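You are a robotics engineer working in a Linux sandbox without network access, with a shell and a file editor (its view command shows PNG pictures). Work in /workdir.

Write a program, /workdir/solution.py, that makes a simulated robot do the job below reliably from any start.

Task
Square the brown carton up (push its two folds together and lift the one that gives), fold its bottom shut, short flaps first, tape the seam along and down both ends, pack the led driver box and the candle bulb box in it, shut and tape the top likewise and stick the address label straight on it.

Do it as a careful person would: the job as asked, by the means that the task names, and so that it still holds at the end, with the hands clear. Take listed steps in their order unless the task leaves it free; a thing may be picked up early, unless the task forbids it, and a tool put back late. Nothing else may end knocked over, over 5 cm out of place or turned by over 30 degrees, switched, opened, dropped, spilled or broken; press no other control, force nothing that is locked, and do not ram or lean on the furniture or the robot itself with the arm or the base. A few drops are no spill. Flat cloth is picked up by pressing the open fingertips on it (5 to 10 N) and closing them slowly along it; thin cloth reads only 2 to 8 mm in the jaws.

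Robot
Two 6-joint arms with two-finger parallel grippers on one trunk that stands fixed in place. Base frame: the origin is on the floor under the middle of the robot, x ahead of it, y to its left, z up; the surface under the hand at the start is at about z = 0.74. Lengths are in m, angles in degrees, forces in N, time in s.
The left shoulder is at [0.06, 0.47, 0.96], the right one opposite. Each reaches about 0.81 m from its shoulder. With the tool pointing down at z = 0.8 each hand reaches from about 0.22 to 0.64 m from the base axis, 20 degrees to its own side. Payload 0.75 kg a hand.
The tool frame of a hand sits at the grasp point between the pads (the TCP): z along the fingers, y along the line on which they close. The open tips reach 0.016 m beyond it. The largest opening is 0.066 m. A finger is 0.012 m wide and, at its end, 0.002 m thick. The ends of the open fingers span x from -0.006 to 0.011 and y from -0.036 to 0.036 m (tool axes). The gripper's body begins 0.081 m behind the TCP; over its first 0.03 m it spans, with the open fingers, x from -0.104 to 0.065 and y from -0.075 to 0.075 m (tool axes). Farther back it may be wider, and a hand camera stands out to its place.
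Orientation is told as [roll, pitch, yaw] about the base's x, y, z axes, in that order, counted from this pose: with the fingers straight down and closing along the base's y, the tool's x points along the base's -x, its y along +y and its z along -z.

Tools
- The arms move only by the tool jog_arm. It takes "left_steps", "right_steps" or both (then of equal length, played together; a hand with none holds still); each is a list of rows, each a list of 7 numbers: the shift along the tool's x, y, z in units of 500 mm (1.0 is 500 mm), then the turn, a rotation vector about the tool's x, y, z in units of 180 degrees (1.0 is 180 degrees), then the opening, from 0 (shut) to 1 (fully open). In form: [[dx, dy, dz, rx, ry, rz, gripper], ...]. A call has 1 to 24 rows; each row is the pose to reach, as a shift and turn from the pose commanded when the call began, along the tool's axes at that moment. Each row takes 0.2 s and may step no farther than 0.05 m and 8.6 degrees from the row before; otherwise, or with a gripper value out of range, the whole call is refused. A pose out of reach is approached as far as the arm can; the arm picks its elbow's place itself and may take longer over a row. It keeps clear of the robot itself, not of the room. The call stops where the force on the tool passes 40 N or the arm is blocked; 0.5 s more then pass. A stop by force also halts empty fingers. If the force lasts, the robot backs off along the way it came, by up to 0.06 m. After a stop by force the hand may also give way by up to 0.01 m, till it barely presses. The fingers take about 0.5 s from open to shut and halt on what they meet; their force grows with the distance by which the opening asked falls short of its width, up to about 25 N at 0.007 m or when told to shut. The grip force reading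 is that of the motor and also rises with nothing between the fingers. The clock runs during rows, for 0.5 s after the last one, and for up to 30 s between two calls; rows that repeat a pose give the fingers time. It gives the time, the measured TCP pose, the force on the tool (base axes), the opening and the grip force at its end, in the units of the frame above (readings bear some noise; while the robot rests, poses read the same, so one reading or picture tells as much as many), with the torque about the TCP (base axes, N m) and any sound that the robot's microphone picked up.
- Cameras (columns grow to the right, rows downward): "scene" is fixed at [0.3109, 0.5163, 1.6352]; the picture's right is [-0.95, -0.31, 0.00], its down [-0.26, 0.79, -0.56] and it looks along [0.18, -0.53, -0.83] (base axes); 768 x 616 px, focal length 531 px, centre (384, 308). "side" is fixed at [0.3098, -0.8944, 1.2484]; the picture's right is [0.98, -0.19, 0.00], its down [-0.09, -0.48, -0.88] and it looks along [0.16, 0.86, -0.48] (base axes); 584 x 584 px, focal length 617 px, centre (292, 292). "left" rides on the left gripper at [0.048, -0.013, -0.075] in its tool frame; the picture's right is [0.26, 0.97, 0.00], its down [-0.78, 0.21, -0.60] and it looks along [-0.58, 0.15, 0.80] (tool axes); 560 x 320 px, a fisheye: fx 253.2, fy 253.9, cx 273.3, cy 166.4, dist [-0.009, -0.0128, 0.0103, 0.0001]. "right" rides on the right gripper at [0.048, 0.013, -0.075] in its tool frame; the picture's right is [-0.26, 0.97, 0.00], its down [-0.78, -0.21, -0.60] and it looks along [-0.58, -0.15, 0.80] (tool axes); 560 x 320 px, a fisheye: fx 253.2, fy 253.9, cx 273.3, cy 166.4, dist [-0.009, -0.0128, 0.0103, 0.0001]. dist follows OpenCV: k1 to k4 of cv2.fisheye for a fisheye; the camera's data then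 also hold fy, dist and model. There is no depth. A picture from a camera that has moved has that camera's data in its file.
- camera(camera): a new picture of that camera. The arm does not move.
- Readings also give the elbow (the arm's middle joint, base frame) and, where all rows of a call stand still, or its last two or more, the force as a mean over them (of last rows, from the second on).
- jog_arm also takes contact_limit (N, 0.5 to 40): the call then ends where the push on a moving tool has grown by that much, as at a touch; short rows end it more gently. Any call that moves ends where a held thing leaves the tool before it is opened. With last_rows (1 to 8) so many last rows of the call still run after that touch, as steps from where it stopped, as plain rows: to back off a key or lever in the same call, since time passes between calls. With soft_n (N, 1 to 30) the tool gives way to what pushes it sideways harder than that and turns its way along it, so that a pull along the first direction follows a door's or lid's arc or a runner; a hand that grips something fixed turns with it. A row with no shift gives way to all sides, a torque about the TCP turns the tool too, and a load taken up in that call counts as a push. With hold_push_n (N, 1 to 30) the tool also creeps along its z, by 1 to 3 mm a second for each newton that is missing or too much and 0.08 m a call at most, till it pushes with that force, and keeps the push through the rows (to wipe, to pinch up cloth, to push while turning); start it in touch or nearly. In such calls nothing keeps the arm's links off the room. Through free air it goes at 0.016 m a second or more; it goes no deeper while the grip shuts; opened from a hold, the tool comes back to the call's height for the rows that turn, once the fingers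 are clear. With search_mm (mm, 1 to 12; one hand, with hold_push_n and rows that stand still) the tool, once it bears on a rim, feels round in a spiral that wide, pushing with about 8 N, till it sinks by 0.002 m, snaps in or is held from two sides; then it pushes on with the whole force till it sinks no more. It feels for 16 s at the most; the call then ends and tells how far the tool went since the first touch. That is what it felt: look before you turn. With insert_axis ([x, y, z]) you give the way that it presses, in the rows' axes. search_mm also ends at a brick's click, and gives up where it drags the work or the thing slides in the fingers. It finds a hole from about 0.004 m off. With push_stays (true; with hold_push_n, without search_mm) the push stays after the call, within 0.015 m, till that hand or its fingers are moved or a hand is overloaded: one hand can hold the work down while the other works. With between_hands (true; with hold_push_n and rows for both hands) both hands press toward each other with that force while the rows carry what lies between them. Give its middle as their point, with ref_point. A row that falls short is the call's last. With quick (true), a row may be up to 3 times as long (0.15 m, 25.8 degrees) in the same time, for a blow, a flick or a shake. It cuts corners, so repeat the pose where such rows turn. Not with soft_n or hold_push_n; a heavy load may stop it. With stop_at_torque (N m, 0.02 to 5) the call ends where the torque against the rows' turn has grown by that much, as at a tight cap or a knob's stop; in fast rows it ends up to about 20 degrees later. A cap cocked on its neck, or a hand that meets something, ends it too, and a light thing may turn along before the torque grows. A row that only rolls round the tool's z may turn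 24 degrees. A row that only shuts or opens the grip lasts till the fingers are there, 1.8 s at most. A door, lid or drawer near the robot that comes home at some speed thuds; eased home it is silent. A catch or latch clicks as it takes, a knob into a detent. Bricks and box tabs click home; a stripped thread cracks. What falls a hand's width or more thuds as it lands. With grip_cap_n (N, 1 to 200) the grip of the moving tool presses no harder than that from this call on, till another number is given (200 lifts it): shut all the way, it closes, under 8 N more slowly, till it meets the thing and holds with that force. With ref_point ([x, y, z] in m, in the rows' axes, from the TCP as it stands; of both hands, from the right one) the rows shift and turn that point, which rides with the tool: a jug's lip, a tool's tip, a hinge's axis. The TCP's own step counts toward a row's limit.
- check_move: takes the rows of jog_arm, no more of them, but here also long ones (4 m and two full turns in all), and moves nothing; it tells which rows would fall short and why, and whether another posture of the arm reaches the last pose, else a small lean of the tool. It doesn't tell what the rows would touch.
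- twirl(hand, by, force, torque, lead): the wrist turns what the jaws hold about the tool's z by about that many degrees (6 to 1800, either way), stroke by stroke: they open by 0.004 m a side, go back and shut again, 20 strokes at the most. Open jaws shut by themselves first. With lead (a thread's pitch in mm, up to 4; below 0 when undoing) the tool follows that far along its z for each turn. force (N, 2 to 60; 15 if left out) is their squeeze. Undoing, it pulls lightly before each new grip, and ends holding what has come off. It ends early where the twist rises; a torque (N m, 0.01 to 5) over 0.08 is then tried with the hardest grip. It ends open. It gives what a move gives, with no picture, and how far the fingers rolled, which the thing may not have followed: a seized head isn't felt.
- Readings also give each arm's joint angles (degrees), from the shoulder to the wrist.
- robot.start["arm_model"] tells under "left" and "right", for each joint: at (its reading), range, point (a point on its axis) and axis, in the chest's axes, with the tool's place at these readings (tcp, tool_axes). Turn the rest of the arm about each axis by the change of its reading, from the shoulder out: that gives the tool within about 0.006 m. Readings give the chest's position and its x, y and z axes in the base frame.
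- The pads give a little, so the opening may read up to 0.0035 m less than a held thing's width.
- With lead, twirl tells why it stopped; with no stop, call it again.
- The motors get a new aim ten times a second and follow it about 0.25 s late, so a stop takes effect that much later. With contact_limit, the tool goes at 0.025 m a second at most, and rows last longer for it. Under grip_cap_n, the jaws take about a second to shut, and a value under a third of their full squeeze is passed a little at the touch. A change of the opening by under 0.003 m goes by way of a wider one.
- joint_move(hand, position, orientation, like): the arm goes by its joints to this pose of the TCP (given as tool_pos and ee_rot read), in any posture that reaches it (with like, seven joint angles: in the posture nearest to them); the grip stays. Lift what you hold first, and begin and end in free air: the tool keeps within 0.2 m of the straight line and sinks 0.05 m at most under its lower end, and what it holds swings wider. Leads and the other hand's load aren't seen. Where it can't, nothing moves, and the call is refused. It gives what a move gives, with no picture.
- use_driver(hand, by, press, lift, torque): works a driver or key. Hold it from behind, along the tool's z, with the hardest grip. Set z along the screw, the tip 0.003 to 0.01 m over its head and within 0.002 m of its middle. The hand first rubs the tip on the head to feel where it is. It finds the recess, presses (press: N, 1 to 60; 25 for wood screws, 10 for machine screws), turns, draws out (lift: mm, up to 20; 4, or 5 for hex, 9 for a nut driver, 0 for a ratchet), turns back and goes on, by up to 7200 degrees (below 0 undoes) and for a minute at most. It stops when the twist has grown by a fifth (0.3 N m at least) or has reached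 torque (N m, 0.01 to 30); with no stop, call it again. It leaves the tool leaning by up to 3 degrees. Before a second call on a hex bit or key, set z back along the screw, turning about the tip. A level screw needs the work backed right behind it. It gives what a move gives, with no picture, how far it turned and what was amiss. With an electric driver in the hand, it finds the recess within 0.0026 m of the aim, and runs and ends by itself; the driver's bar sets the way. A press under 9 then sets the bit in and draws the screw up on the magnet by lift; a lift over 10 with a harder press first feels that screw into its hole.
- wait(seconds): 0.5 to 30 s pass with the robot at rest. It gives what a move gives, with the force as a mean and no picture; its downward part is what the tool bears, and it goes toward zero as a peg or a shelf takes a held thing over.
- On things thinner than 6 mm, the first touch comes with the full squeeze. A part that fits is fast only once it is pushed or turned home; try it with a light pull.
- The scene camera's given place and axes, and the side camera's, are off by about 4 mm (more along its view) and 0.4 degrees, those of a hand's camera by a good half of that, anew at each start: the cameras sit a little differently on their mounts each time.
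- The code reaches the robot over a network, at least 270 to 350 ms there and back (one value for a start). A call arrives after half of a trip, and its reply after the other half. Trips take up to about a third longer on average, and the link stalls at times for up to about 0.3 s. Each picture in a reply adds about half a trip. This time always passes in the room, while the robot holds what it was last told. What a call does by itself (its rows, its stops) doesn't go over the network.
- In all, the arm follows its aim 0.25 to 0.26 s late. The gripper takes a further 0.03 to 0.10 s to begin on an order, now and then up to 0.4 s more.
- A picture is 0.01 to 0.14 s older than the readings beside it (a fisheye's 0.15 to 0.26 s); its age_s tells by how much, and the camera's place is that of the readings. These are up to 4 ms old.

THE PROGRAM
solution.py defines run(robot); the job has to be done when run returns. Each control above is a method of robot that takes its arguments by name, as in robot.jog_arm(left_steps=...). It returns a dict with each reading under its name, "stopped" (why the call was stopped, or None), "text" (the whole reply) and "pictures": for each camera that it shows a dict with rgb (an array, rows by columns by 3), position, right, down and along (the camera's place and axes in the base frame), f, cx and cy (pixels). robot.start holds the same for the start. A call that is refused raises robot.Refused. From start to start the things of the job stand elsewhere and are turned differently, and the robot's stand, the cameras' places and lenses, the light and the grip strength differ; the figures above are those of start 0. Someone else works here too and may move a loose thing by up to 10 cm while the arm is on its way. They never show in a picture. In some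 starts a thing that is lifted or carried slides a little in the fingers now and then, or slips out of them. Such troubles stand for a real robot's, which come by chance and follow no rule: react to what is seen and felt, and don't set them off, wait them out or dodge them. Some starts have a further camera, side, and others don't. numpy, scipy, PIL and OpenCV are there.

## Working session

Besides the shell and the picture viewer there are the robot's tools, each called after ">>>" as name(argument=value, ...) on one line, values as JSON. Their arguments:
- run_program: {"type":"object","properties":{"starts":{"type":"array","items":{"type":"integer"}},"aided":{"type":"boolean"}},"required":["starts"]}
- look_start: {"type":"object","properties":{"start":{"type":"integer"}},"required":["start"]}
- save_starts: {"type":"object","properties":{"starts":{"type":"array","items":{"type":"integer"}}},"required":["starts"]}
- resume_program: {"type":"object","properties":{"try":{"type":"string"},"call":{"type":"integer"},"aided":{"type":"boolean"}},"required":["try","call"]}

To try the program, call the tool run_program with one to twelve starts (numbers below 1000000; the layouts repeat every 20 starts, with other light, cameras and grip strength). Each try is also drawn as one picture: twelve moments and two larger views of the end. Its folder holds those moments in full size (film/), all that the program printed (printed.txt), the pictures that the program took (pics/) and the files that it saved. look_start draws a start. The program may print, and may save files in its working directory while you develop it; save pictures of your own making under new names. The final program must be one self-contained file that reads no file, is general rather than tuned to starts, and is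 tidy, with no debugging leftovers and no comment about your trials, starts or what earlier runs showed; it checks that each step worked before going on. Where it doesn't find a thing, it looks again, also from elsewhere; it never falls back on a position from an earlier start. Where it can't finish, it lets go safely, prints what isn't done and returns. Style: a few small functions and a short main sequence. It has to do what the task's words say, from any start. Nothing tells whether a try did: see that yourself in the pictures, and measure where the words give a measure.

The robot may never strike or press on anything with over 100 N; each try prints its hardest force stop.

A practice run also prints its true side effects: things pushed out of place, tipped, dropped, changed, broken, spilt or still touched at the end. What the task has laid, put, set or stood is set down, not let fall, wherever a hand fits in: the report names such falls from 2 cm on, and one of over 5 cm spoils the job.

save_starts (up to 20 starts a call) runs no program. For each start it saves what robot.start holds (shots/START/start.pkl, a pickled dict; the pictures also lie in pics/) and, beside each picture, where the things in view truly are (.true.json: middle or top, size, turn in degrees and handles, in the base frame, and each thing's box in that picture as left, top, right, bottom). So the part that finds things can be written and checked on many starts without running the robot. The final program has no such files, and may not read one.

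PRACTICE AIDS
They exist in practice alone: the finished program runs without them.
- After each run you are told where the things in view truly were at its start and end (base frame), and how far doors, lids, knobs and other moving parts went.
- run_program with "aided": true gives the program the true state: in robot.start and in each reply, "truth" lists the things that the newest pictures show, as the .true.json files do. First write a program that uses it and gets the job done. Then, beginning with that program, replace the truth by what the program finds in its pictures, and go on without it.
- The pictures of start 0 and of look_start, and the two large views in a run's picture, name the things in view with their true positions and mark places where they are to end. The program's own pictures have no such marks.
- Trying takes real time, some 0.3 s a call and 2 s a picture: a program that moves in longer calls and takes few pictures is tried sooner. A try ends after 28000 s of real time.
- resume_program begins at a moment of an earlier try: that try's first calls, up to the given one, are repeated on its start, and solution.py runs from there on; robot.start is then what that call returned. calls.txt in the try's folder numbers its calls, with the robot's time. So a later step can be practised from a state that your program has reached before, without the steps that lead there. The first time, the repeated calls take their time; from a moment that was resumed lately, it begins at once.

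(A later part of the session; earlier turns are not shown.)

```bash
cd /workdir && cat src/d_tape.py src/e_pack.py
```

```text
# ---------------------------------------------------------------- taping

# In the gun's own axes (x from the handle to the head, z along the roll's axle), from its middle.
ROLLER, GUN_GRASP = vec(0.141, -0.050, 0), vec(-0.045, -0.017, -0.021)
ROLLER_RADIUS = 0.0125

# The gun in the jaws: where the fingertips are on it, their angle to its handle, and how far
# the roller's push pries it round between them.
Hold = namedtuple("Hold", "tip pivot pry")


def in_hand(arm, pose):
    """The gun's origin and axes from the fingertips' x and z on it in mm, the pivot, the pry and its twist."""
    tip, axes = arm.measured()
    gun = axes @ rot(Z, pose[4]) @ facing(X, pose[2]).T @ rot(Z, pose[3])
    return tip - gun @ vec(pose[0] / 1000, GUN_GRASP[1], 0.029 + pose[1] / 1000), gun


def check_hold(rig):
    """Brings the hold on the gun up to date from a picture of it."""
    arm, hold = rig.right, rig.hold
    if not 0.015 < arm.width < 0.035:
        raise Trouble("the tape gun is not in the jaws")
    shape = GUN._replace(parts=lambda *angles: GUN.parts(), angles=(0, 0), spread=(4, 3), place=partial(in_hand, arm))
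    pictures = [photograph(rig, arm)]
    pose, fit = max((refine(pictures, shape, vec(*1000 * hold.tip[::2], hold.pivot + more, 0, 0), (), (24, 16, 10, 6, 4))
                     for more in (-9, 0, 9)), key=lambda result: result[1])
    if fit > 0.28:
        rig.hold = hold = hold._replace(tip=vec(pose[0] / 1000, GUN_GRASP[1], pose[1] / 1000), pivot=pose[2])
    axes = facing(X, hold.pivot)
    arm.contact, arm.load = axes.T @ (ROLLER - hold.tip), (axes.T @ (0.02 * X - hold.tip), 3.0)
    report(rig, "hold %.2f %s" % (fit, pose.round().astype(int).tolist()))


def gun_aim(rig, roller, way, slope, force=NONE):
    """The hand for the roller at a point, with the handle rising at that slope along the tape's way."""
    tip, pivot, pry = rig.hold
    x, y = -way * cos(slope) - Z * sin(slope), -way * sin(slope) + Z * cos(slope)
    for skew in range(16):
        gun = rot(y, skew) @ np.c_[x, y, np.cross(x, y)]
        aim = Aim(roller + gun @ (tip - ROLLER), gun @ rot(Z, -pry) @ facing(X, pivot), 0, force)
        if rig.right.stretch(aim.tip, aim.axes) < REACH:
            break
    return aim


def feel_pry(rig, point, normal):
    """Reckons the pry from where the hand is, given that the roller bears on a face."""
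    tip, axes = rig.right.measured()
    gap = lambda pry: (tip + axes @ facing(X, rig.hold.pivot).T @ rot(Z, pry) @ (ROLLER - rig.hold.tip) - point) @ normal
    rig.hold = rig.hold._replace(pry=min(np.arange(-14, 14, 0.5), key=lambda pry: abs(gap(pry) - ROLLER_RADIUS)))


def roll(rig, edge, way, pry, *strokes, step=0.007, **options):
    """Takes the roller through strokes: how far along and above an edge it is, the slope, and its push and lift."""
    rig.hold = rig.hold if pry is None else rig.hold._replace(pry=pry)
    rig.go(rig.right, *[gun_aim(rig, edge + along * way + up * Z, way, slope, push * way + lift * Z)
                        for along, up, slope, push, lift in strokes], step=step, **options)
    report(rig, str(strokes[-1]))


def gun_grasp(arm, gun, along=GUN_GRASP[0]):
    """The open hand round the gun's handle, flatter if it is far and turned if the wrist would be at its stop."""
    tip = gun.centre + rot(Z, yaw_of(gun.u)) @ vec(along, *GUN_GRASP[1:])
    pitch = np.interp(arm.stretch(tip, facing(gun.u, 62)), (0.545, 0.575), (62, 53))
    for yaw in (0, 3, -3, 6, -6, 9, -9, 12, -12):
        aim = Aim(tip, facing(rot(Z, yaw) @ gun.u, pitch), 0.8)
        if abs(arm.postures(tip, aim.axes)[0][5]) < HIGH[5] - 9:
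            break
    return aim


def over_gun(arm, grasp):
    """The way from where the gun is gripped up and back toward the shoulder."""
    back = unit(at_height(arm.shoulder - grasp.tip, 0))
    return [grasp._replace(tip=grasp.tip + out * back + up * Z) for out, up in ((0, 0.09), (0.02, 0.16), (0.1, 0.28))]


def grip_gun(rig):
    """Grips the tape gun by its handle and returns where it lies."""
    arm, gun = rig.right, find_gun(rig)
    grasp = gun_grasp(arm, gun)
    rig.approach(arm, *over_gun(arm, grasp)[1::-1], then=[grasp], hold=1)
    gun = confirm(rig, arm, GUN, gun)
    grasp = gun_grasp(arm, gun)
    rig.go(arm, grasp._replace(tip=grasp.tip - 0.045 * grasp.axes[:, 2]), grasp, step=0.012, hold=1)
    rig.go(arm, Aim(grip=0), hold=3)
    rig.hold = Hold(GUN_GRASP, 62, 0)
    if not 0.015 < arm.width < 0.03:
        raise Trouble("the tape gun is not in the jaws")
    return gun


def lift_gun(rig):
    """Lifts the gun, whose head sinks till its handle lies well between the fingers."""
    arm = rig.right
    rig.hold, arm.load = Hold(GUN_GRASP + 0.006 * Z, 38, 0), (vec(0.035, 0, 0.055), 3.0)
    rig.go(arm, *over_gun(arm, arm.aim()), step=0.018)
    check_hold(rig)


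def return_gun(rig, gun):
    """Lays the tape gun where it was."""
    arm = rig.right
    grasp = gun_grasp(arm, gun, rig.hold.tip[0] + 0.002)._replace(grip=0)
    rig.approach(arm, *over_gun(arm, grasp)[::-1], step=0.02)
    arm.contact, arm.load = NONE, (NONE, 0.0)
    rig.go(arm, raised(grasp, 0.004), step=0.008, hold=1)
    rig.go(arm, Aim(grip=0.8), hold=2)
    rig.shift(arm, 0.01 * Z - 0.06 * grasp.axes[:, 2], step=0.015)
    rig.shift(arm, 0.12 * Z)


def hold_seam(rig, carton):
    """Presses both long flaps shut with the left fingers astride the seam, toward its near end."""
    toward = rot(Z, -14) @ carton.u
    spot = Aim(carton.centre - 0.053 * carton.u + 0.008 * Z, facing(toward, 55), 1)
    rig.approach(rig.left, raised(spot, 0.09), raised(spot, 0.045))
    rig.go(rig.left, spot._replace(grip=0.85, force=-16 * Z), step=0.008, hold=1)
    if rig.left.measured()[0][2] > spot.tip[2] + 0.006:
        raise Trouble("the long flaps do not shut")


def hold_beside_seam(rig, carton):
    """Moves the left hand out of the gun's way, to press on the left flap alone."""
    inward = -left_of(carton.u)
    spot = Aim(carton.centre - 0.05 * inward + 0.008 * Z, lean(inward, 52, left_of(inward)), 0.7)
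    aside = spot._replace(tip=spot.tip - 0.06 * inward + 0.03 * Z)
    rig.shift(rig.left, 0.014 * Z)
    rig.go(rig.left, Aim(rig.left.aim().tip - 0.1 * inward), aside, raised(spot, 0.015), raised(spot, 0.004))
    rig.go(rig.left, spot._replace(force=-16 * Z), hold=1)


def roll_up_far_wall(rig, edge, way, push):
    """Sticks the tape's end on the far wall and rolls it up to the edge; tells whether tape ran."""
    rig.hold = rig.hold._replace(pry=0)
    rig.approach(rig.right, *[gun_aim(rig, edge - 0.025 * way + up * Z, way, 68) for up in (0.07, 0.03)],
                 then=[gun_aim(rig, edge + 0.2 * way, way, 45)], step=0.015)
    check_hold(rig)
    rig.heard = ""
    roll(rig, edge, way, 0, (-0.025, 0, 74, 0, 0), (-0.022, -0.047, 76, 0, 0), step=0.012)
    roll(rig, edge, way, 2, (-ROLLER_RADIUS, -0.047, 76, push, 0), hold=1)
    for up in (-0.047, -0.028, -0.006):
        feel_pry(rig, edge, -way)
        roll(rig, edge, way, None, (-ROLLER_RADIUS, up, 76, push, 1))
    roll(rig, edge, way, rig.hold.pry - 1, (-0.011, 0.007, 72, 3, 0))
    return "rip" in rig.heard


def roll_along(rig, edge, way, *spots):
    """Rolls the tape along the top, to so far from the far edge."""
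    for along in spots:
        roll(rig, edge, way, None, (along, ROLLER_RADIUS, np.interp(along, (0, 0.2), (58, 44)), 1.5, -6), step=0.01)
        check_hold(rig)
        feel_pry(rig, edge, Z)


def roll_down_near_wall(rig, edge, way):
    """Rolls the tape down the near wall and cuts it by tipping the blade in."""
    roll(rig, edge, way, 0, (0.008, 0.014, 38, 1, -1), (0.02, 0.002, 30, 0, 0), (0.02, -0.012, 26, 0, 0))
    check_hold(rig)
    roll(rig, edge, way, -2, (ROLLER_RADIUS, -0.012, 26, -5, 0), hold=1)
    for up in (-0.012, -0.03, -0.048):
        feel_pry(rig, edge, way)
        roll(rig, edge, way, None, (ROLLER_RADIUS, up, 26, -5.5, 0))
    rig.heard = ""
    for slope in range(40, 65, 4):
        feel_pry(rig, edge, way)
        roll(rig, edge, way, None, (ROLLER_RADIUS, -0.048, slope, -3.5, 0), turn=3, hold=1)
        if "snap" in rig.heard:
            break
    roll(rig, edge, way, -2, (0.03, -0.04, 52, 0, 0), (0.03, 0.04, 54, 0, 0), (0, 0.06, 56, 0, 0), step=0.015)
    check_hold(rig)


def lay_tape(rig, carton):
    """Runs the gun up the far wall, along the seam and down the near wall."""
    way = -carton.u
    far, near = [carton.centre + s * 0.1037 * way + 0.0037 * Z for s in (-1, 1)]
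    rig.ref = far, way
    for push in (5, 6.5, 8):
        if roll_up_far_wall(rig, far, way, push):
            break
    else:
        raise Trouble("the tape does not stick on the far wall")
    roll(rig, far, way, 1.5, (-0.003, 0.016, 66, 1.5, -1), (0.006, 0.014, 60, 1.5, -2))
    roll_along(rig, far, way, 0.014, 0.05)
    hold_beside_seam(rig, carton)
    roll_along(rig, far, way, 0.1, 0.15, 0.2)
    rig.ref = near, way
    roll_down_near_wall(rig, near, way)


def tape_seam(rig, height):
    """Tapes the upper seam, from down the far wall to down the near one."""
    carton = find_carton(rig, height, 95, 48)
    hold_seam(rig, carton)
    gun = grip_gun(rig)
    try:
        lift_gun(rig)
        lay_tape(rig, carton)
        rig.shift(rig.left, 0.04 * Z + 0.08 * left_of(carton.u))
    finally:
        return_gun(rig, gun)
    rig.shift(rig.left, 0.06 * Z)


# ---------------------------------------------------------------- turning over and packing

BOX_GRIP = 12


def turn_over(rig):
    """Lifts the carton by its long walls and stands it on its taped bottom."""
    carton = find_carton(rig, INVERTED, 90, 90)
    place, u = work_place(rig)
    centre, start, end = carton.centre - 0.0505 * Z, -left_of(carton.u), -left_of(u)
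    first = lambda height, half, pitch, force: clamp(centre + height * Z, start, half, -pitch, 198, force)
    last = lambda height, half, pitch, force: clamp(place + height * Z, end, half, pitch, 18, force)
    carry = [first(0.07, 0.074, 5, 9)]
    carry += [clamp(place + 0.2 * Z, end, 0.074, 0, roll, 9) for roll in range(168, 17, -30)]
    carry += [last(0.13, 0.074, 20, 9), last(0.07, 0.074, 38, 9)]
    rig.approach_both(first(0.1, 0.12, 18, 0), first(0, 0.105, 18, 0), then=carry)
    rig.both(first(0, 0.074, 18, 9), step=0.01, hold=2)
    rig.both(*carry, step=0.02, turn=5)
    rig.both(last(0.052, 0.074, 38, 9), step=0.006, hold=1)
    rig.both(last(0.056, 0.1, 38, 0), step=0.01)
    rig.both(last(0.1, 0.13, 30, 0), last(0.24, 0.16, 30, 0))


def inside_long(carton, s, angle, gap=0.004, press=1.0):
    """Shut fingers on the inner face of the long flap on its side s, which is bent out by that angle."""
    inward = s * left_of(carton.u)
    up, push = Z * cos(angle) - inward * sin(angle), -inward * cos(angle) - Z * sin(angle)
    axes = facing(inward, 60) if s < 0 else lean(inward, 30, -inward)
    return Aim(carton.centre - 0.07 * inward + 0.052 * up - gap * push, axes, 0,
               press * 0.12 * (0.42 * angle + 5) * push)


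def spread_longs(rig):
    """Bends both long flaps outward to make room for the hand."""
    carton = find_carton(rig, UPRIGHT, 0, 0)
    ready = pair(lambda s: inside_long(carton, s, 0, 0.024, 0))
    bend = [pair(lambda s: inside_long(carton, s, a)) for a in range(10, 71, 15)]
    rig.approach_both(raised_pair(ready, 0.07), ready, then=bend)
    rig.both(*bend, step=0.012, hold=1)
    rig.both(pair(lambda s: inside_long(carton, s, 30, 0.015, 0)), raised_pair(ready, 0.07))


def box_aim(arm, box):
    """The open hand round the long sides of a box."""
    aims = [within_reach(arm, Aim(at_height(box.centre, TABLE + 0.018), facing(s * box.u, 90), 1)) for s in (1, -1)]
    return min(aims, key=lambda aim: abs(arm.postures(aim.tip, aim.axes)[0][5] + 60))


def pick_box(rig, shape, box, height):
    """Lifts a box so high with the right hand; returns the aim at which it was gripped."""
    arm, grasp = rig.right, box_aim(rig.right, box)
    back = lambda by: grasp._replace(tip=grasp.tip - by * grasp.axes[:, 2])
    rig.approach(arm, raised(back(0.06), 0.1), back(0.06), hold=1)
    grasp = grasp._replace(tip=at_height(confirm(rig, arm, shape, box).centre, grasp.tip[2]))
    rig.go(arm, back(0.035), grasp, step=0.012, hold=1)
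    rig.go(arm, Aim(grip=0), hold=5, grip_cap_n=BOX_GRIP)
    if not 0.034 < arm.width < 0.058:
        raise Trouble(f"the {shape.name} is not in the jaws")
    arm.load = NONE, 1.5
    rig.shift(arm, height * Z)
    return grasp._replace(grip=0)


def set_down(rig, aim):
    """Sets the box in the right hand on the table."""
    rig.approach(rig.right, raised(aim, 0.11), raised(aim, 0.02))
    rig.go(rig.right, aim, step=0.008, hold=1)
    let_go(rig, rig.right)


def parking_place(rig, other):
    """A place for a box on the right, clear of the work and of the other box."""
    line = lambda centre, u: centre + np.linspace(-0.05, 0.05, 5)[:, None] * u
    places = [vec(max(rig.edge + 0.05, 0.32) + x, y, other.centre[2]) for y in (-0.385, -0.46, -0.55) for x in (0, 0.045, 0.095)]
    gap = lambda place: np.linalg.norm(line(place, Y)[:, None] - line(*other), axis=2).min()
    return max(places, key=lambda place: min(gap(place), 0.088))


def park_box(rig, shape):
    """Moves a box aside if it lies where the hands will work on the carton."""
    other = find_box(rig, *[box for box in BOXES if box is not shape])
    box = find_box(rig, shape)
    if box.centre[1] + 0.068 * abs(box.u[1]) + 0.025 * abs(box.u[0]) < -0.28:
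        return
    grasp, goal = pick_box(rig, shape, box, 0.11), box_aim(rig.right, Thing(parking_place(rig, other), Y))
    set_down(rig, Aim(goal.tip, rot(Z, yaw_of(goal.axes[:, 1]) - yaw_of(grasp.axes[:, 1])) @ grasp.axes, 0))
    rig.places[shape.name] = goal.tip


def let_go(rig, arm):
    arm.load = NONE, 0.0
    rig.go(arm, Aim(grip=0.9), hold=2, grip_cap_n=200)
    rig.shift(arm, 0.07 * Z, step=0.015)
    rig.shift(arm, 0.11 * Z)


def lower_box(rig, carton, side):
    """Sets the box in the right hand down in the carton, against its far end and on one side."""
    arm, u = rig.right, carton.u
    spot = at_height(carton.centre + side * 0.034 * left_of(u), TABLE + 0.039)
    axes = rot(u, side * 13) @ facing(u, 90)
    over, *down = [within_reach(arm, Aim(spot + along * u + height * Z, axes, 0))
                   for along, height in ((0.01, 0.2), (0.01, 0.09), (0.015, 0.03), (0.03, 0.012), (0.03, 0))]
    rig.swing({arm: [over, *down]})
    rig.go(arm, *down, step=0.012, hold=1)
    let_go(rig, arm)


def pack_box(rig, shape, side):
    """Puts a box in the carton, on its left (1) or its right side (-1)."""
    carton = find_carton(rig, UPRIGHT, 0, -35)
    pick_box(rig, shape, find_box(rig, shape), 0.23)
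    lower_box(rig, carton, side)


def move_carton(rig, carton, place, u):
    """Takes the standing carton by its long walls to a place on the table, its seam along u."""
    hold = lambda spot, axis, up, half, force: clamp(at_height(spot, carton.centre[2] - 0.035 + up), -left_of(axis),
                                                     half, -29, 192, force)
    carry = [hold(carton.centre, carton.u, 0.008, 0.074, 9), hold(place, u, 0.008, 0.074, 9), hold(place, u, 0, 0.074, 9)]
    rig.approach_both(hold(carton.centre, carton.u, 0.13, 0.12, 0), hold(carton.centre, carton.u, 0, 0.1, 0), then=carry)
    rig.both(hold(carton.centre, carton.u, 0, 0.074, 9), step=0.01, hold=2)
    rig.both(*carry, step=0.012, turn=3, hold=1)
    rig.both(hold(place, u, 0, 0.1, 0), step=0.01)
    rig.both(hold(place, u, 0.15, 0.13, 0))


def turn_for_taping(rig):
    """Moves the carton to where the gun reaches all of it and keeps off the label."""
    place, u = taping_place(rig)
    if norm(at_height(find_label(rig).centre, TABLE) - place - 0.14 * u) < 0.11:
        place, u = place + vec(-0.005, 0.05, 0), rot(Z, 5) @ u
    move_carton(rig, find_carton(rig, UPRIGHT, 92, 48), place, u)


def on_far_short(carton, angle, out=0.007, press=1.0):
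    """The right hand's shut fingers on the far short flap, which is folded in by that angle."""
    u = carton.u
    up, push = Z * cos(angle) - u * sin(angle), -u * cos(angle) - Z * sin(angle)
    tip = carton.centre + 0.102 * u - 0.0037 * Z + 0.05 * up - out * push
    return Aim(tip, rot(u, 12) @ facing(-u, np.interp(angle, [0, 90], [85, 65])), 0, press * 0.13 * (0.42 * angle + 5) * push)


def fold_top(rig):
    """Folds the top flaps, the short ones first, and creases them so that they stay half shut."""
    carton = find_carton(rig, UPRIGHT, 0, -35)
    u, aside = carton.u, carton._replace(centre=carton.centre - 0.022 * left_of(carton.u))
    ready = straddle(aside, -1, -0.04, 0.048, 25), on_far_short(aside, 0, 0.035, 0)
    rig.approach_both(raised_pair(ready, 0.06), ready)
    rig.both(*[(on_short(aside, -1, a), on_far_short(aside, a)) for a in range(0, 91, 15)], step=0.012)
    rig.both((deep(aside, -1, 1, -2 * u - 3.5 * Z), on_far_short(aside, 100, 0.003)), step=0.008, hold=1)
    rig.go(rig.left, deep(aside, -1, 0), hold=3)
    if not 0.002 < rig.left.width < 0.012:
        raise Trouble("the near short flap is not pinched")
    rig.go(rig.left, deep(aside, -1), hold=1)
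    rig.go(rig.left, straddle(aside, -1, 0.025, 0.01, 0), step=0.015)
    rig.shift(rig.left, 0.085 * Z)
    near = carton._replace(centre=carton.centre - 0.04 * u)
    ready = on_long(near, -1, -35, 0.025, 0)
    rig.approach(rig.left, raised(ready._replace(tip=ready.tip + 0.015 * left_of(u)), 0.09), ready)
    rig.go(rig.left, *[on_long(near, -1, a) for a in range(-30, 91, 15)], step=0.012)
    rig.go(rig.left, Aim(force=-12 * Z))
    rig.shift(rig.right, 0.1 * Z - 0.02 * left_of(u))
    far = carton._replace(centre=carton.centre + 0.03 * u)
    ready = on_long(far, 1, -35, 0.025, 0)
    rig.approach(rig.right, raised(ready._replace(tip=ready.tip - 0.015 * left_of(u)), 0.09), ready)
    rig.go(rig.right, *[on_long(far, 1, a) for a in range(-30, 91, 15)], step=0.012, hold=1)
    rig.both((on_long(near, -1, 40, 0.015, 0), on_long(far, 1, 40, 0.015, 0)),
             (raised(on_long(near, -1, 0, 0.025, 0), 0.06), raised(on_long(far, 1, 0, 0.025, 0), 0.06)))
```

```bash
cd /workdir && cat src/c_carton.py src/f_label.py src/g_main.py
```

```text
# ---------------------------------------------------------------- squaring the carton up

def pair(pose):
    """The aims of the left and the right hand from pose(-1) and pose(1)."""
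    return pose(-1), pose(1)


def drag_flat(rig, start, *goals):
    """Drags the flat carton with the left fingertips pressed on its middle."""
    points = [p + 0.009 * Z for p in (start, *goals)]
    axes = reach_down(rig.left, points, heading(70))
    rig.approach(rig.left, Aim(points[0] + 0.07 * Z, axes, 0), Aim(points[0] + 0.015 * Z))
    rig.go(rig.left, Aim(points[0], force=-5 * Z), *map(Aim, points[1:]), step=0.015, hold=1)
    rig.shift(rig.left, 0.07 * Z)


def push_track(flat, corner, angle):
    """Contact points, push directions and centres while a push near a corner turns the flat carton."""
    track, centre, n = [], flat.centre, 1 + int(abs(angle) / 4)
    for i in range(n + 1):
        u = rot(Z, angle * i / n) @ flat.u
        push = corner * np.sign(angle) * left_of(u)
        track.append((centre + corner * 0.145 * u - 0.121 * push, push, centre))
        centre = centre + push * 0.08 * np.radians(abs(angle) / n)
    return track


def turning_plan(rig, flat, angle):
    """The corner to push and the shift that gives the flat carton and the hand room for the turn."""
    plans = []
    for corner in (1, -1):
        track = push_track(flat, corner, angle)
        shift = vec(max(0.43, rig.edge + 0.16), 0.24, TABLE) - (track[0][2] + track[-1][2]) / 2
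        xs = [(point - 0.03 * push + shift)[0] for point, push, _ in track]
        extra = max(0.28 - min(xs), 0) - max(max(xs) - 0.63, 0)
        plans.append((abs(extra), corner, shift + extra * X))
    return min(plans)[1:]


def turn_flat(rig, flat, angle):
    """Turns the flat carton by about that angle with a push on its edge."""
    angle = np.clip(angle - 2 * np.sign(angle), -60, 60) / 1.1
    corner, shift = turning_plan(rig, flat, angle)
    if norm(shift) > 0.03:
        drag_flat(rig, flat.centre, flat.centre + shift)
        return
    track = [(point - 0.010 * push + 0.004 * Z, push) for point, push, _ in push_track(flat, corner, angle)]
    axes = reach_down(rig.left, [point - 0.03 * push for point, push in track], heading(70))
    first, last = track[0][0] - 0.022 * track[0][1], track[-1][0] - 0.012 * track[-1][1]
    rig.approach(rig.left, Aim(first + 0.07 * Z, axes, 0), Aim(first))
    rig.go(rig.left, *[Aim(point) for point, _ in track], Aim(last), step=0.015)
    rig.shift(rig.left, 0.07 * Z)


def place_flat(rig):
    """Brings the flat carton between the hands, the fold that gives on the right."""
    goal = vec(np.clip(rig.edge + 0.1, 0.365, 0.41), 0.04, TABLE)
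    for _ in range(24):
        flat = find_flat(rig, [rig.left])
        angle = wrap(-90 - yaw_of(flat.u))
        near = norm(flat.centre - goal) < 0.06
        if abs(angle) > (12 if near else 6):
            turn_flat(rig, flat, angle)
        elif norm(flat.centre - goal) > 0.02:
            drag_flat(rig, flat.centre, vec(goal[0], flat.centre[1], TABLE), goal)
        else:
            return
    raise Trouble("the flat carton does not go to its place")


def chisel(tube):
    """The left hand as a stop at the fold that stays on the table."""
    return Aim(tube.centre - 0.101 * tube.u + 0.003 * Z, lean(tube.u, 42, -tube.u), 0)


def on_wall(tube, angle, along, out=0.0):
    """A point on the lying tube's right wall when that stands at the given angle."""
    up, normal = tube.u * cos(angle) + Z * sin(angle), tube.u * sin(angle) - Z * cos(angle)
    return tube.centre + 0.1 * tube.u + 0.0037 * Z + along * up + out * normal


def open_tube(rig, flat):
    """Pushes the two folds together and lifts the right one till the walls stand."""
    u, tube = flat.u, Tube(flat.centre - 0.07 * flat.u, flat.u, 0)
    ramp = lambda tilt: lean(-u, tilt, -left_of(u))
    stop, lift = chisel(tube), Aim(flat.centre + 0.173 * u + 0.006 * Z, ramp(32), 1)
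    apart = stop._replace(tip=stop.tip - 0.013 * u), lift._replace(tip=lift.tip + 0.013 * u)
    rig.approach_both(raised_pair(apart, 0.1), raised_pair(apart, 0.012))
    rig.both([aim._replace(tip=aim.tip - 0.003 * Z, force=-2 * Z) for aim in apart], hold=2)
    stop = stop._replace(tip=at_height(stop.tip, rig.left.measured()[0][2] + 0.0015))
    low = at_height(lift.tip, rig.right.measured()[0][2] - 0.002)
    squeeze = lambda force, tip, tilt=32: (stop._replace(force=force * u), Aim(tip, ramp(tilt), 1, -force * u))
    rig.both(squeeze(3, low), step=0.006, hold=1)
    rig.both(squeeze(5, low + 0.017 * Z), step=0.006, hold=1)
    rig.both(squeeze(12, low + 0.017 * Z), hold=2)
    arc = [(17, 0.141, 8, 35), (37, 0.138, 5, 40), (57, 0.134, 4, 45), (77, 0.129, 4, 50), (86, 0.129, 3, 50)]
    arc += [(70, 0.131, 0, 48), (50, 0.135, 0, 45), (30, 0.138, 0, 45)]
    rig.both(*[squeeze(force, on_wall(tube, angle, r), tilt) for angle, r, force, tilt in arc], step=0.012)
    rig.both(*[[Aim(arm.aim().tip - 0.05 * arm.side * u + up * Z, force=NONE) for arm in rig.arms] for up in (0.01, 0.15)])


def hook(tube, angle, force=NONE):
    """The right hand with one finger behind the right wall and the other over the top wall."""
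    axes = lean(-tube.u, np.interp(angle, [37, 90], [60, 32]), Z - tube.u)
    return Aim(on_wall(tube, angle, 0.128, 0.007) + 0.015 * axes[:, 1], axes, 0.45, force)


def set_creases(rig, tube, most):
    """Bends the walls past square, so far that they spring back to square."""
    u, stop, start = tube.u, chisel(tube), hook(tube, tube.angle)
    apart = stop._replace(tip=stop.tip - 0.013 * u), start._replace(tip=start.tip + 0.04 * u)
    rig.approach_both(raised_pair(apart, 0.12), raised_pair(apart, 0.012))
    rig.go(rig.left, Aim(apart[0].tip - 0.003 * Z, force=-2 * Z), hold=2)
    rig.go(rig.left, Aim(at_height(stop.tip, rig.left.measured()[0][2] + 0.0015), force=NONE), step=0.006)
    rig.go(rig.right, start, *[hook(tube, a, -3 * u) for a in np.linspace(tube.angle, 90, 6)], step=0.012)
    rig.go(rig.right, Aim(rig.right.aim().tip - 0.004 * Z, force=-3 * u - 8 * Z), hold=1)
    top = lambda a: Aim(on_wall(tube, a, 0.14) - 0.058 * u + 0.003 * Z, lean(u, 38, -u), 0,
                        -np.interp(a, [90, 130], [10, 5]) * Z)
    aside = rig.left.aim().tip - 0.04 * u
    rig.go(rig.left, Aim(aside + 0.01 * Z, force=NONE), Aim(at_height(aside, TABLE + 0.185)),
           raised(top(90), 0.035), raised(top(90), 0.008))
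    rig.go(rig.left, top(90), hold=1)
    rig.go(rig.right, Aim(rig.right.aim().tip + 0.015 * Z + 0.01 * u, force=NONE),
           Aim(rig.right.aim().tip + 0.06 * Z + 0.1 * u))
    angles = np.linspace(90, most, 7)
    rig.go(rig.left, *map(top, angles), step=0.012, hold=2)
    rig.go(rig.left, *[raised(top(a), 0.004) for a in np.linspace(most, 100, 4)], step=0.015)
    rig.shift(rig.left, 0.06 * Z)


def square_up(rig):
    """Makes a square tube of the flat carton."""
    for _ in range(5):
        tube = find_tube(rig)
        if abs(tube.angle - 90) < 12:
            return
        if tube.angle > 20:
            set_creases(rig, tube, 133 if tube.angle < 60 else 140)
        else:
            open_tube(rig, find_flat(rig, rig.arms))
    raise Trouble("the carton does not stay square")


def clamp(centre, axis, half, pitch, roll=0, force=0):
    """Both hands on opposite walls; axis points to the right hand, roll turns about it."""
    return pair(lambda s: Aim(centre + s * half * axis, rot(axis, roll) @ facing(-s * axis, pitch),
                              0.75, -s * force * axis))


def work_place(rig):
    """Where the standing carton is packed, and the direction of its seam there."""
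    x = np.clip(rig.edge + 0.095, 0.35, 0.405)
    return vec(x, -0.5 * (x - 0.35), TABLE), heading(-27 - 100 * (x - 0.35))


def taping_place(rig):
    place, u = work_place(rig)
    return place - 0.025 * Y, rot(Z, 5) @ u


def stand_up(rig):
    """Stands the lying tube on its top flaps."""
    tube = find_tube(rig)
    centre = on_wall(tube, tube.angle, 0.07) - 0.1 * tube.u
    place = vec(work_place(rig)[0][0] + 0.015, 0.02, TABLE + 0.121)
    wide = clamp(centre, tube.u, 0.135, 35)
    carry = [clamp(at_height(centre, TABLE + 0.155), tube.u, 0.104, 15, 0, 8),
             clamp(place + 0.034 * Z, -Y, 0.104, 0, -90, 8)]
    rig.approach_both(raised_pair(wide, 0.12), wide, then=carry)
    rig.both(clamp(centre, tube.u, 0.104, 35, 0, 8), step=0.01, hold=2)
    rig.both(*carry, step=0.02, turn=5)
    rig.both(clamp(place, -Y, 0.104, 0, -90, 8), step=0.01, hold=1)
    rig.both(clamp(place, -Y, 0.13, 0, -90), step=0.01)
    rig.both(clamp(place + 0.13 * Z, -Y, 0.18, 20, -45))


# ---------------------------------------------------------------- folding the flaps

def straddle(carton, s, inside, height, tilt, grip=1.0, force=NONE):
    """A hand across the end wall at s: its inner fingertip so far inside it and above its hinge."""
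    u = carton.u
    axes = rot(u, 8) @ lean(-s * u, tilt, -u)
    finger = carton.centre + s * (0.1 - inside) * u + (height - 0.002) * Z
    return Aim(finger - s * 0.033 * grip * axes[:, 1], axes, grip, force)


def on_short(carton, s, angle):
    """The inner finger on the short flap at s, which is folded in by that angle."""
    up, push = vec(sin(angle), cos(angle)), vec(cos(angle), -sin(angle))
    inside, height = 0.04 * up - 0.004 * push
    force = 3 * (-s * carton.u * push[0] + Z * push[1])
    return straddle(carton, s, inside, height, np.interp(angle, [0, 90], [25, 5]), force=force)


def deep(carton, s, grip=1.0, force=NONE):
    """A hand with the end wall at s midway between its fingers."""
    return straddle(carton, s, 0.033 * grip, -0.02, 0, grip, force)


def push_shorts(rig, carton, then=()):
    """Folds both short flaps in from outside and dips the inner fingers into the carton."""
    ready = pair(lambda s: straddle(carton, s, -0.04, 0.048, 25))
    rig.approach_both(raised_pair(ready, 0.07), ready, then=then)
    rig.both(*[pair(lambda s: on_short(carton, s, a)) for a in range(0, 91, 15)], step=0.012)
    rig.both(pair(lambda s: deep(carton, s, 1, 2 * s * carton.u - 3.5 * Z)), step=0.008, hold=1)


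def fold_bottom_shorts(rig):
    """Creases the short flaps against the walls and, holding it by them, turns the carton for taping."""
    carton = find_carton(rig, INVERTED, 0, 0)
    place, u = taping_place(rig)
    turn = wrap(yaw_of(u) - yaw_of(carton.u))
    way = [carton._replace(centre=carton.centre + t * at_height(place - carton.centre, 0) + 0.008 * Z,
                           u=rot(Z, t * turn) @ carton.u) for t in np.linspace(0, 1, 7)]
    goal = way[-1]._replace(centre=way[-1].centre - 0.008 * Z)
    carry = [pair(lambda s: deep(c, s, 0)) for c in way + [goal]]
    push_shorts(rig, carton, carry)
    rig.both(pair(lambda s: deep(carton, s, 0)), hold=3)
    if not all(0.002 < arm.width < 0.012 for arm in rig.arms):
        raise Trouble("the short flaps are not pinched")
    rig.both(*carry, step=0.015, turn=4, hold=1)
    rig.both(pair(lambda s: deep(goal, s)), hold=1)
    rig.both(pair(lambda s: straddle(goal, s, 0.025, 0.01, 0)), step=0.015)
    rig.shift(rig.arms, 0.085 * Z)


def on_long(carton, s, angle, out=0.007, press=1.0):
    """A hand on the long flap on its side s, which is folded in by that angle."""
    inward = s * left_of(carton.u)
    up, push = inward * sin(angle) + Z * cos(angle), inward * cos(angle) - Z * sin(angle)
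    tip = carton.centre - 0.07 * inward + 0.055 * up - out * push
    force = press * 0.12 * (0.42 * max(angle, 0) + 5) * push
    axes = facing(inward, np.interp(angle, [0, 90], [25, 40])) if s < 0 else lean(inward, 40, left_of(inward))
    return Aim(tip, axes, 0.7, force)


def fold_bottom_longs(rig):
    """Creases both long flaps at once; they spring half open again."""
    carton = find_carton(rig, INVERTED, 100, 0)
    ready = pair(lambda s: on_long(carton, s, 0, 0.025, 0))
    fold = [pair(lambda s: on_long(carton, s, a)) for a in range(0, 91, 15)]
    rig.approach_both(raised_pair(ready, 0.06), ready, then=fold)
    rig.both(*fold, step=0.012, hold=1)
    rig.both(pair(lambda s: on_long(carton, s, 40, 0.015, 0)), raised_pair(ready, 0.06))


# ---------------------------------------------------------------- labelling

def pinch(toward, pitch):
    """Hand axes with one finger above the other, pitched below a level direction, the camera on the left."""
    return lean(toward, 90 - pitch, Z)


def take_label(rig):
    """Peels the label off the feeder by the end that stands out; returns its angle to the fingers."""
    arm, label = rig.right, find_label(rig)
    along = left_of(label.u)
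    toward = heading(np.clip(yaw_of(along), -14, 40))
    grasp = Aim(label.centre - 0.044 * along - 0.003 * Z, pinch(toward, 24), 0.45)
    back = grasp._replace(tip=grasp.tip - 0.035 * toward)
    rig.approach(arm, raised(back, 0.1), back)
    rig.go(arm, grasp, step=0.01, hold=1)
    rig.go(arm, Aim(grip=0), hold=3)
    if arm.width > 0.003:
        raise Trouble("the jaws caught the feeder")
    peel = ((0, 0.013, 30), (0.004, 0.028, 35), (0.01, 0.048, 35), (0.008, 0.073, 30), (-0.03, 0.13, 20))
    rig.go(arm, *[Aim(grasp.tip + on * along + up * Z, pinch(toward, pitch)) for on, up, pitch in peel], step=0.008)
    return yaw_of(along) - yaw_of(toward)


def dab(carton, along, grip, force=0.0, up=0.0):
    """The left fingertips on the carton's top, so far along the seam and astride it."""
    return Aim(carton.centre + along * carton.u + (0.005 + up) * Z, lean(-carton.u, 12, left_of(carton.u)), grip, -force * Z)


def lay_label(rig, carton, angle):
    """Lays the label on the carton from its far end, and presses it down."""
    u, top = carton.u, carton.centre + 0.0037 * Z
    toward = rot(Z, -angle) @ u
    swing = lambda slope: Aim(top + 0.057 * u + 0.101 * (Z * sin(slope) - u * cos(slope)),
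                              pinch(toward, np.interp(slope, [4, 35], [24, 20])), 0)
    rig.approach(rig.right, raised(swing(35), 0.07), raised(swing(35), 0.02), then=[swing(4)])
    rig.go(rig.right, *map(swing, (35, 25, 15, 8, 4)), step=0.005, hold=1)
    rig.approach(rig.left, dab(carton, 0.015, 0.6, up=0.08), dab(carton, 0.015, 0.6, up=0.01))
    rig.go(rig.left, dab(carton, 0.015, 0.6, 8), hold=1)
    rig.go(rig.right, Aim(rig.right.aim().tip + 0.003 * Z, grip=0.1), hold=2)
    rig.shift(rig.right, -0.04 * toward + 0.002 * Z, step=0.006)
    rig.shift(rig.right, -0.04 * toward + 0.08 * Z - 0.08 * left_of(u))
    for along, grip in product((0.045, 0.015, -0.015, -0.045), (0.85, 0.3)):
        rig.go(rig.left, Aim(rig.left.aim().tip + 0.012 * Z, force=NONE), dab(carton, along, grip, up=0.012), hold=1)
        rig.go(rig.left, dab(carton, along, grip, 8), hold=1)
    rig.shift(rig.left, 0.1 * Z)


def turn_for_label(rig):
    move_carton(rig, find_carton(rig, UPRIGHT, 90, 90), vec(work_place(rig)[0][0], 0.12, TABLE), heading(22))


def stick_label(rig):
    """Takes the label from the feeder to the carton's top."""
    carton = find_carton(rig, UPRIGHT, 90, 90)
    lay_label(rig, carton, take_label(rig))


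# ---------------------------------------------------------------- the job

def withdraw(rig):
    """Lets go and draws both hands back."""
    for arm in rig.arms:
        arm.contact, arm.load = NONE, (NONE, 0.0)
        with suppress(Trouble):
            rig.go(arm, Aim(grip=max(arm.grip, 0.8), force=NONE), hold=2, grip_cap_n=200)
            rig.shift(arm, -0.04 * arm.aim().axes[:, 2] + 0.01 * Z, step=0.015)
        with suppress(Trouble):
            rig.shift(arm, max(1.06 - arm.aim().tip[2], 0) * Z)


def attempt(rig, name, step, *arguments):
    """Does a step, anew if it goes wrong; tells whether it was done."""
    for _ in range(3):
        try:
            step(rig, *arguments)
            return True
        except Trouble as trouble:
            print(f"{name}: {trouble}")
            withdraw(rig)
    return False


STEPS = [
    ("look over the table", survey),
    ("make room at the led driver box", park_box, BOXES[0]),
    ("make room at the candle bulb box", park_box, BOXES[1]),
    ("bring the carton between the hands", place_flat),
    ("look at it closely", calibrate),
    ("square it up", square_up),
    ("stand it bottom up", stand_up),
    ("fold the short bottom flaps", fold_bottom_shorts),
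    ("fold the long bottom flaps", fold_bottom_longs),
    ("tape the bottom", tape_seam, INVERTED),
    ("turn the carton over", turn_over),
    ("spread the top flaps", spread_longs),
    ("pack the led driver box", pack_box, BOXES[0], -1),
    ("pack the candle bulb box", pack_box, BOXES[1], 1),
    ("fold the top flaps", fold_top),
    ("turn the carton for taping", turn_for_taping),
    ("tape the top", tape_seam, UPRIGHT),
    ("turn the carton toward the label", turn_for_label),
    ("stick the label on", stick_label),
]


def run(robot):
    rig = Rig(robot)
    for i, step in enumerate(STEPS):
        if not attempt(rig, *step):
            print("Not done:", ", ".join(name for name, *_ in STEPS[i:]))
            break
    with suppress(Trouble):
        rest(rig, *rig.arms)
```

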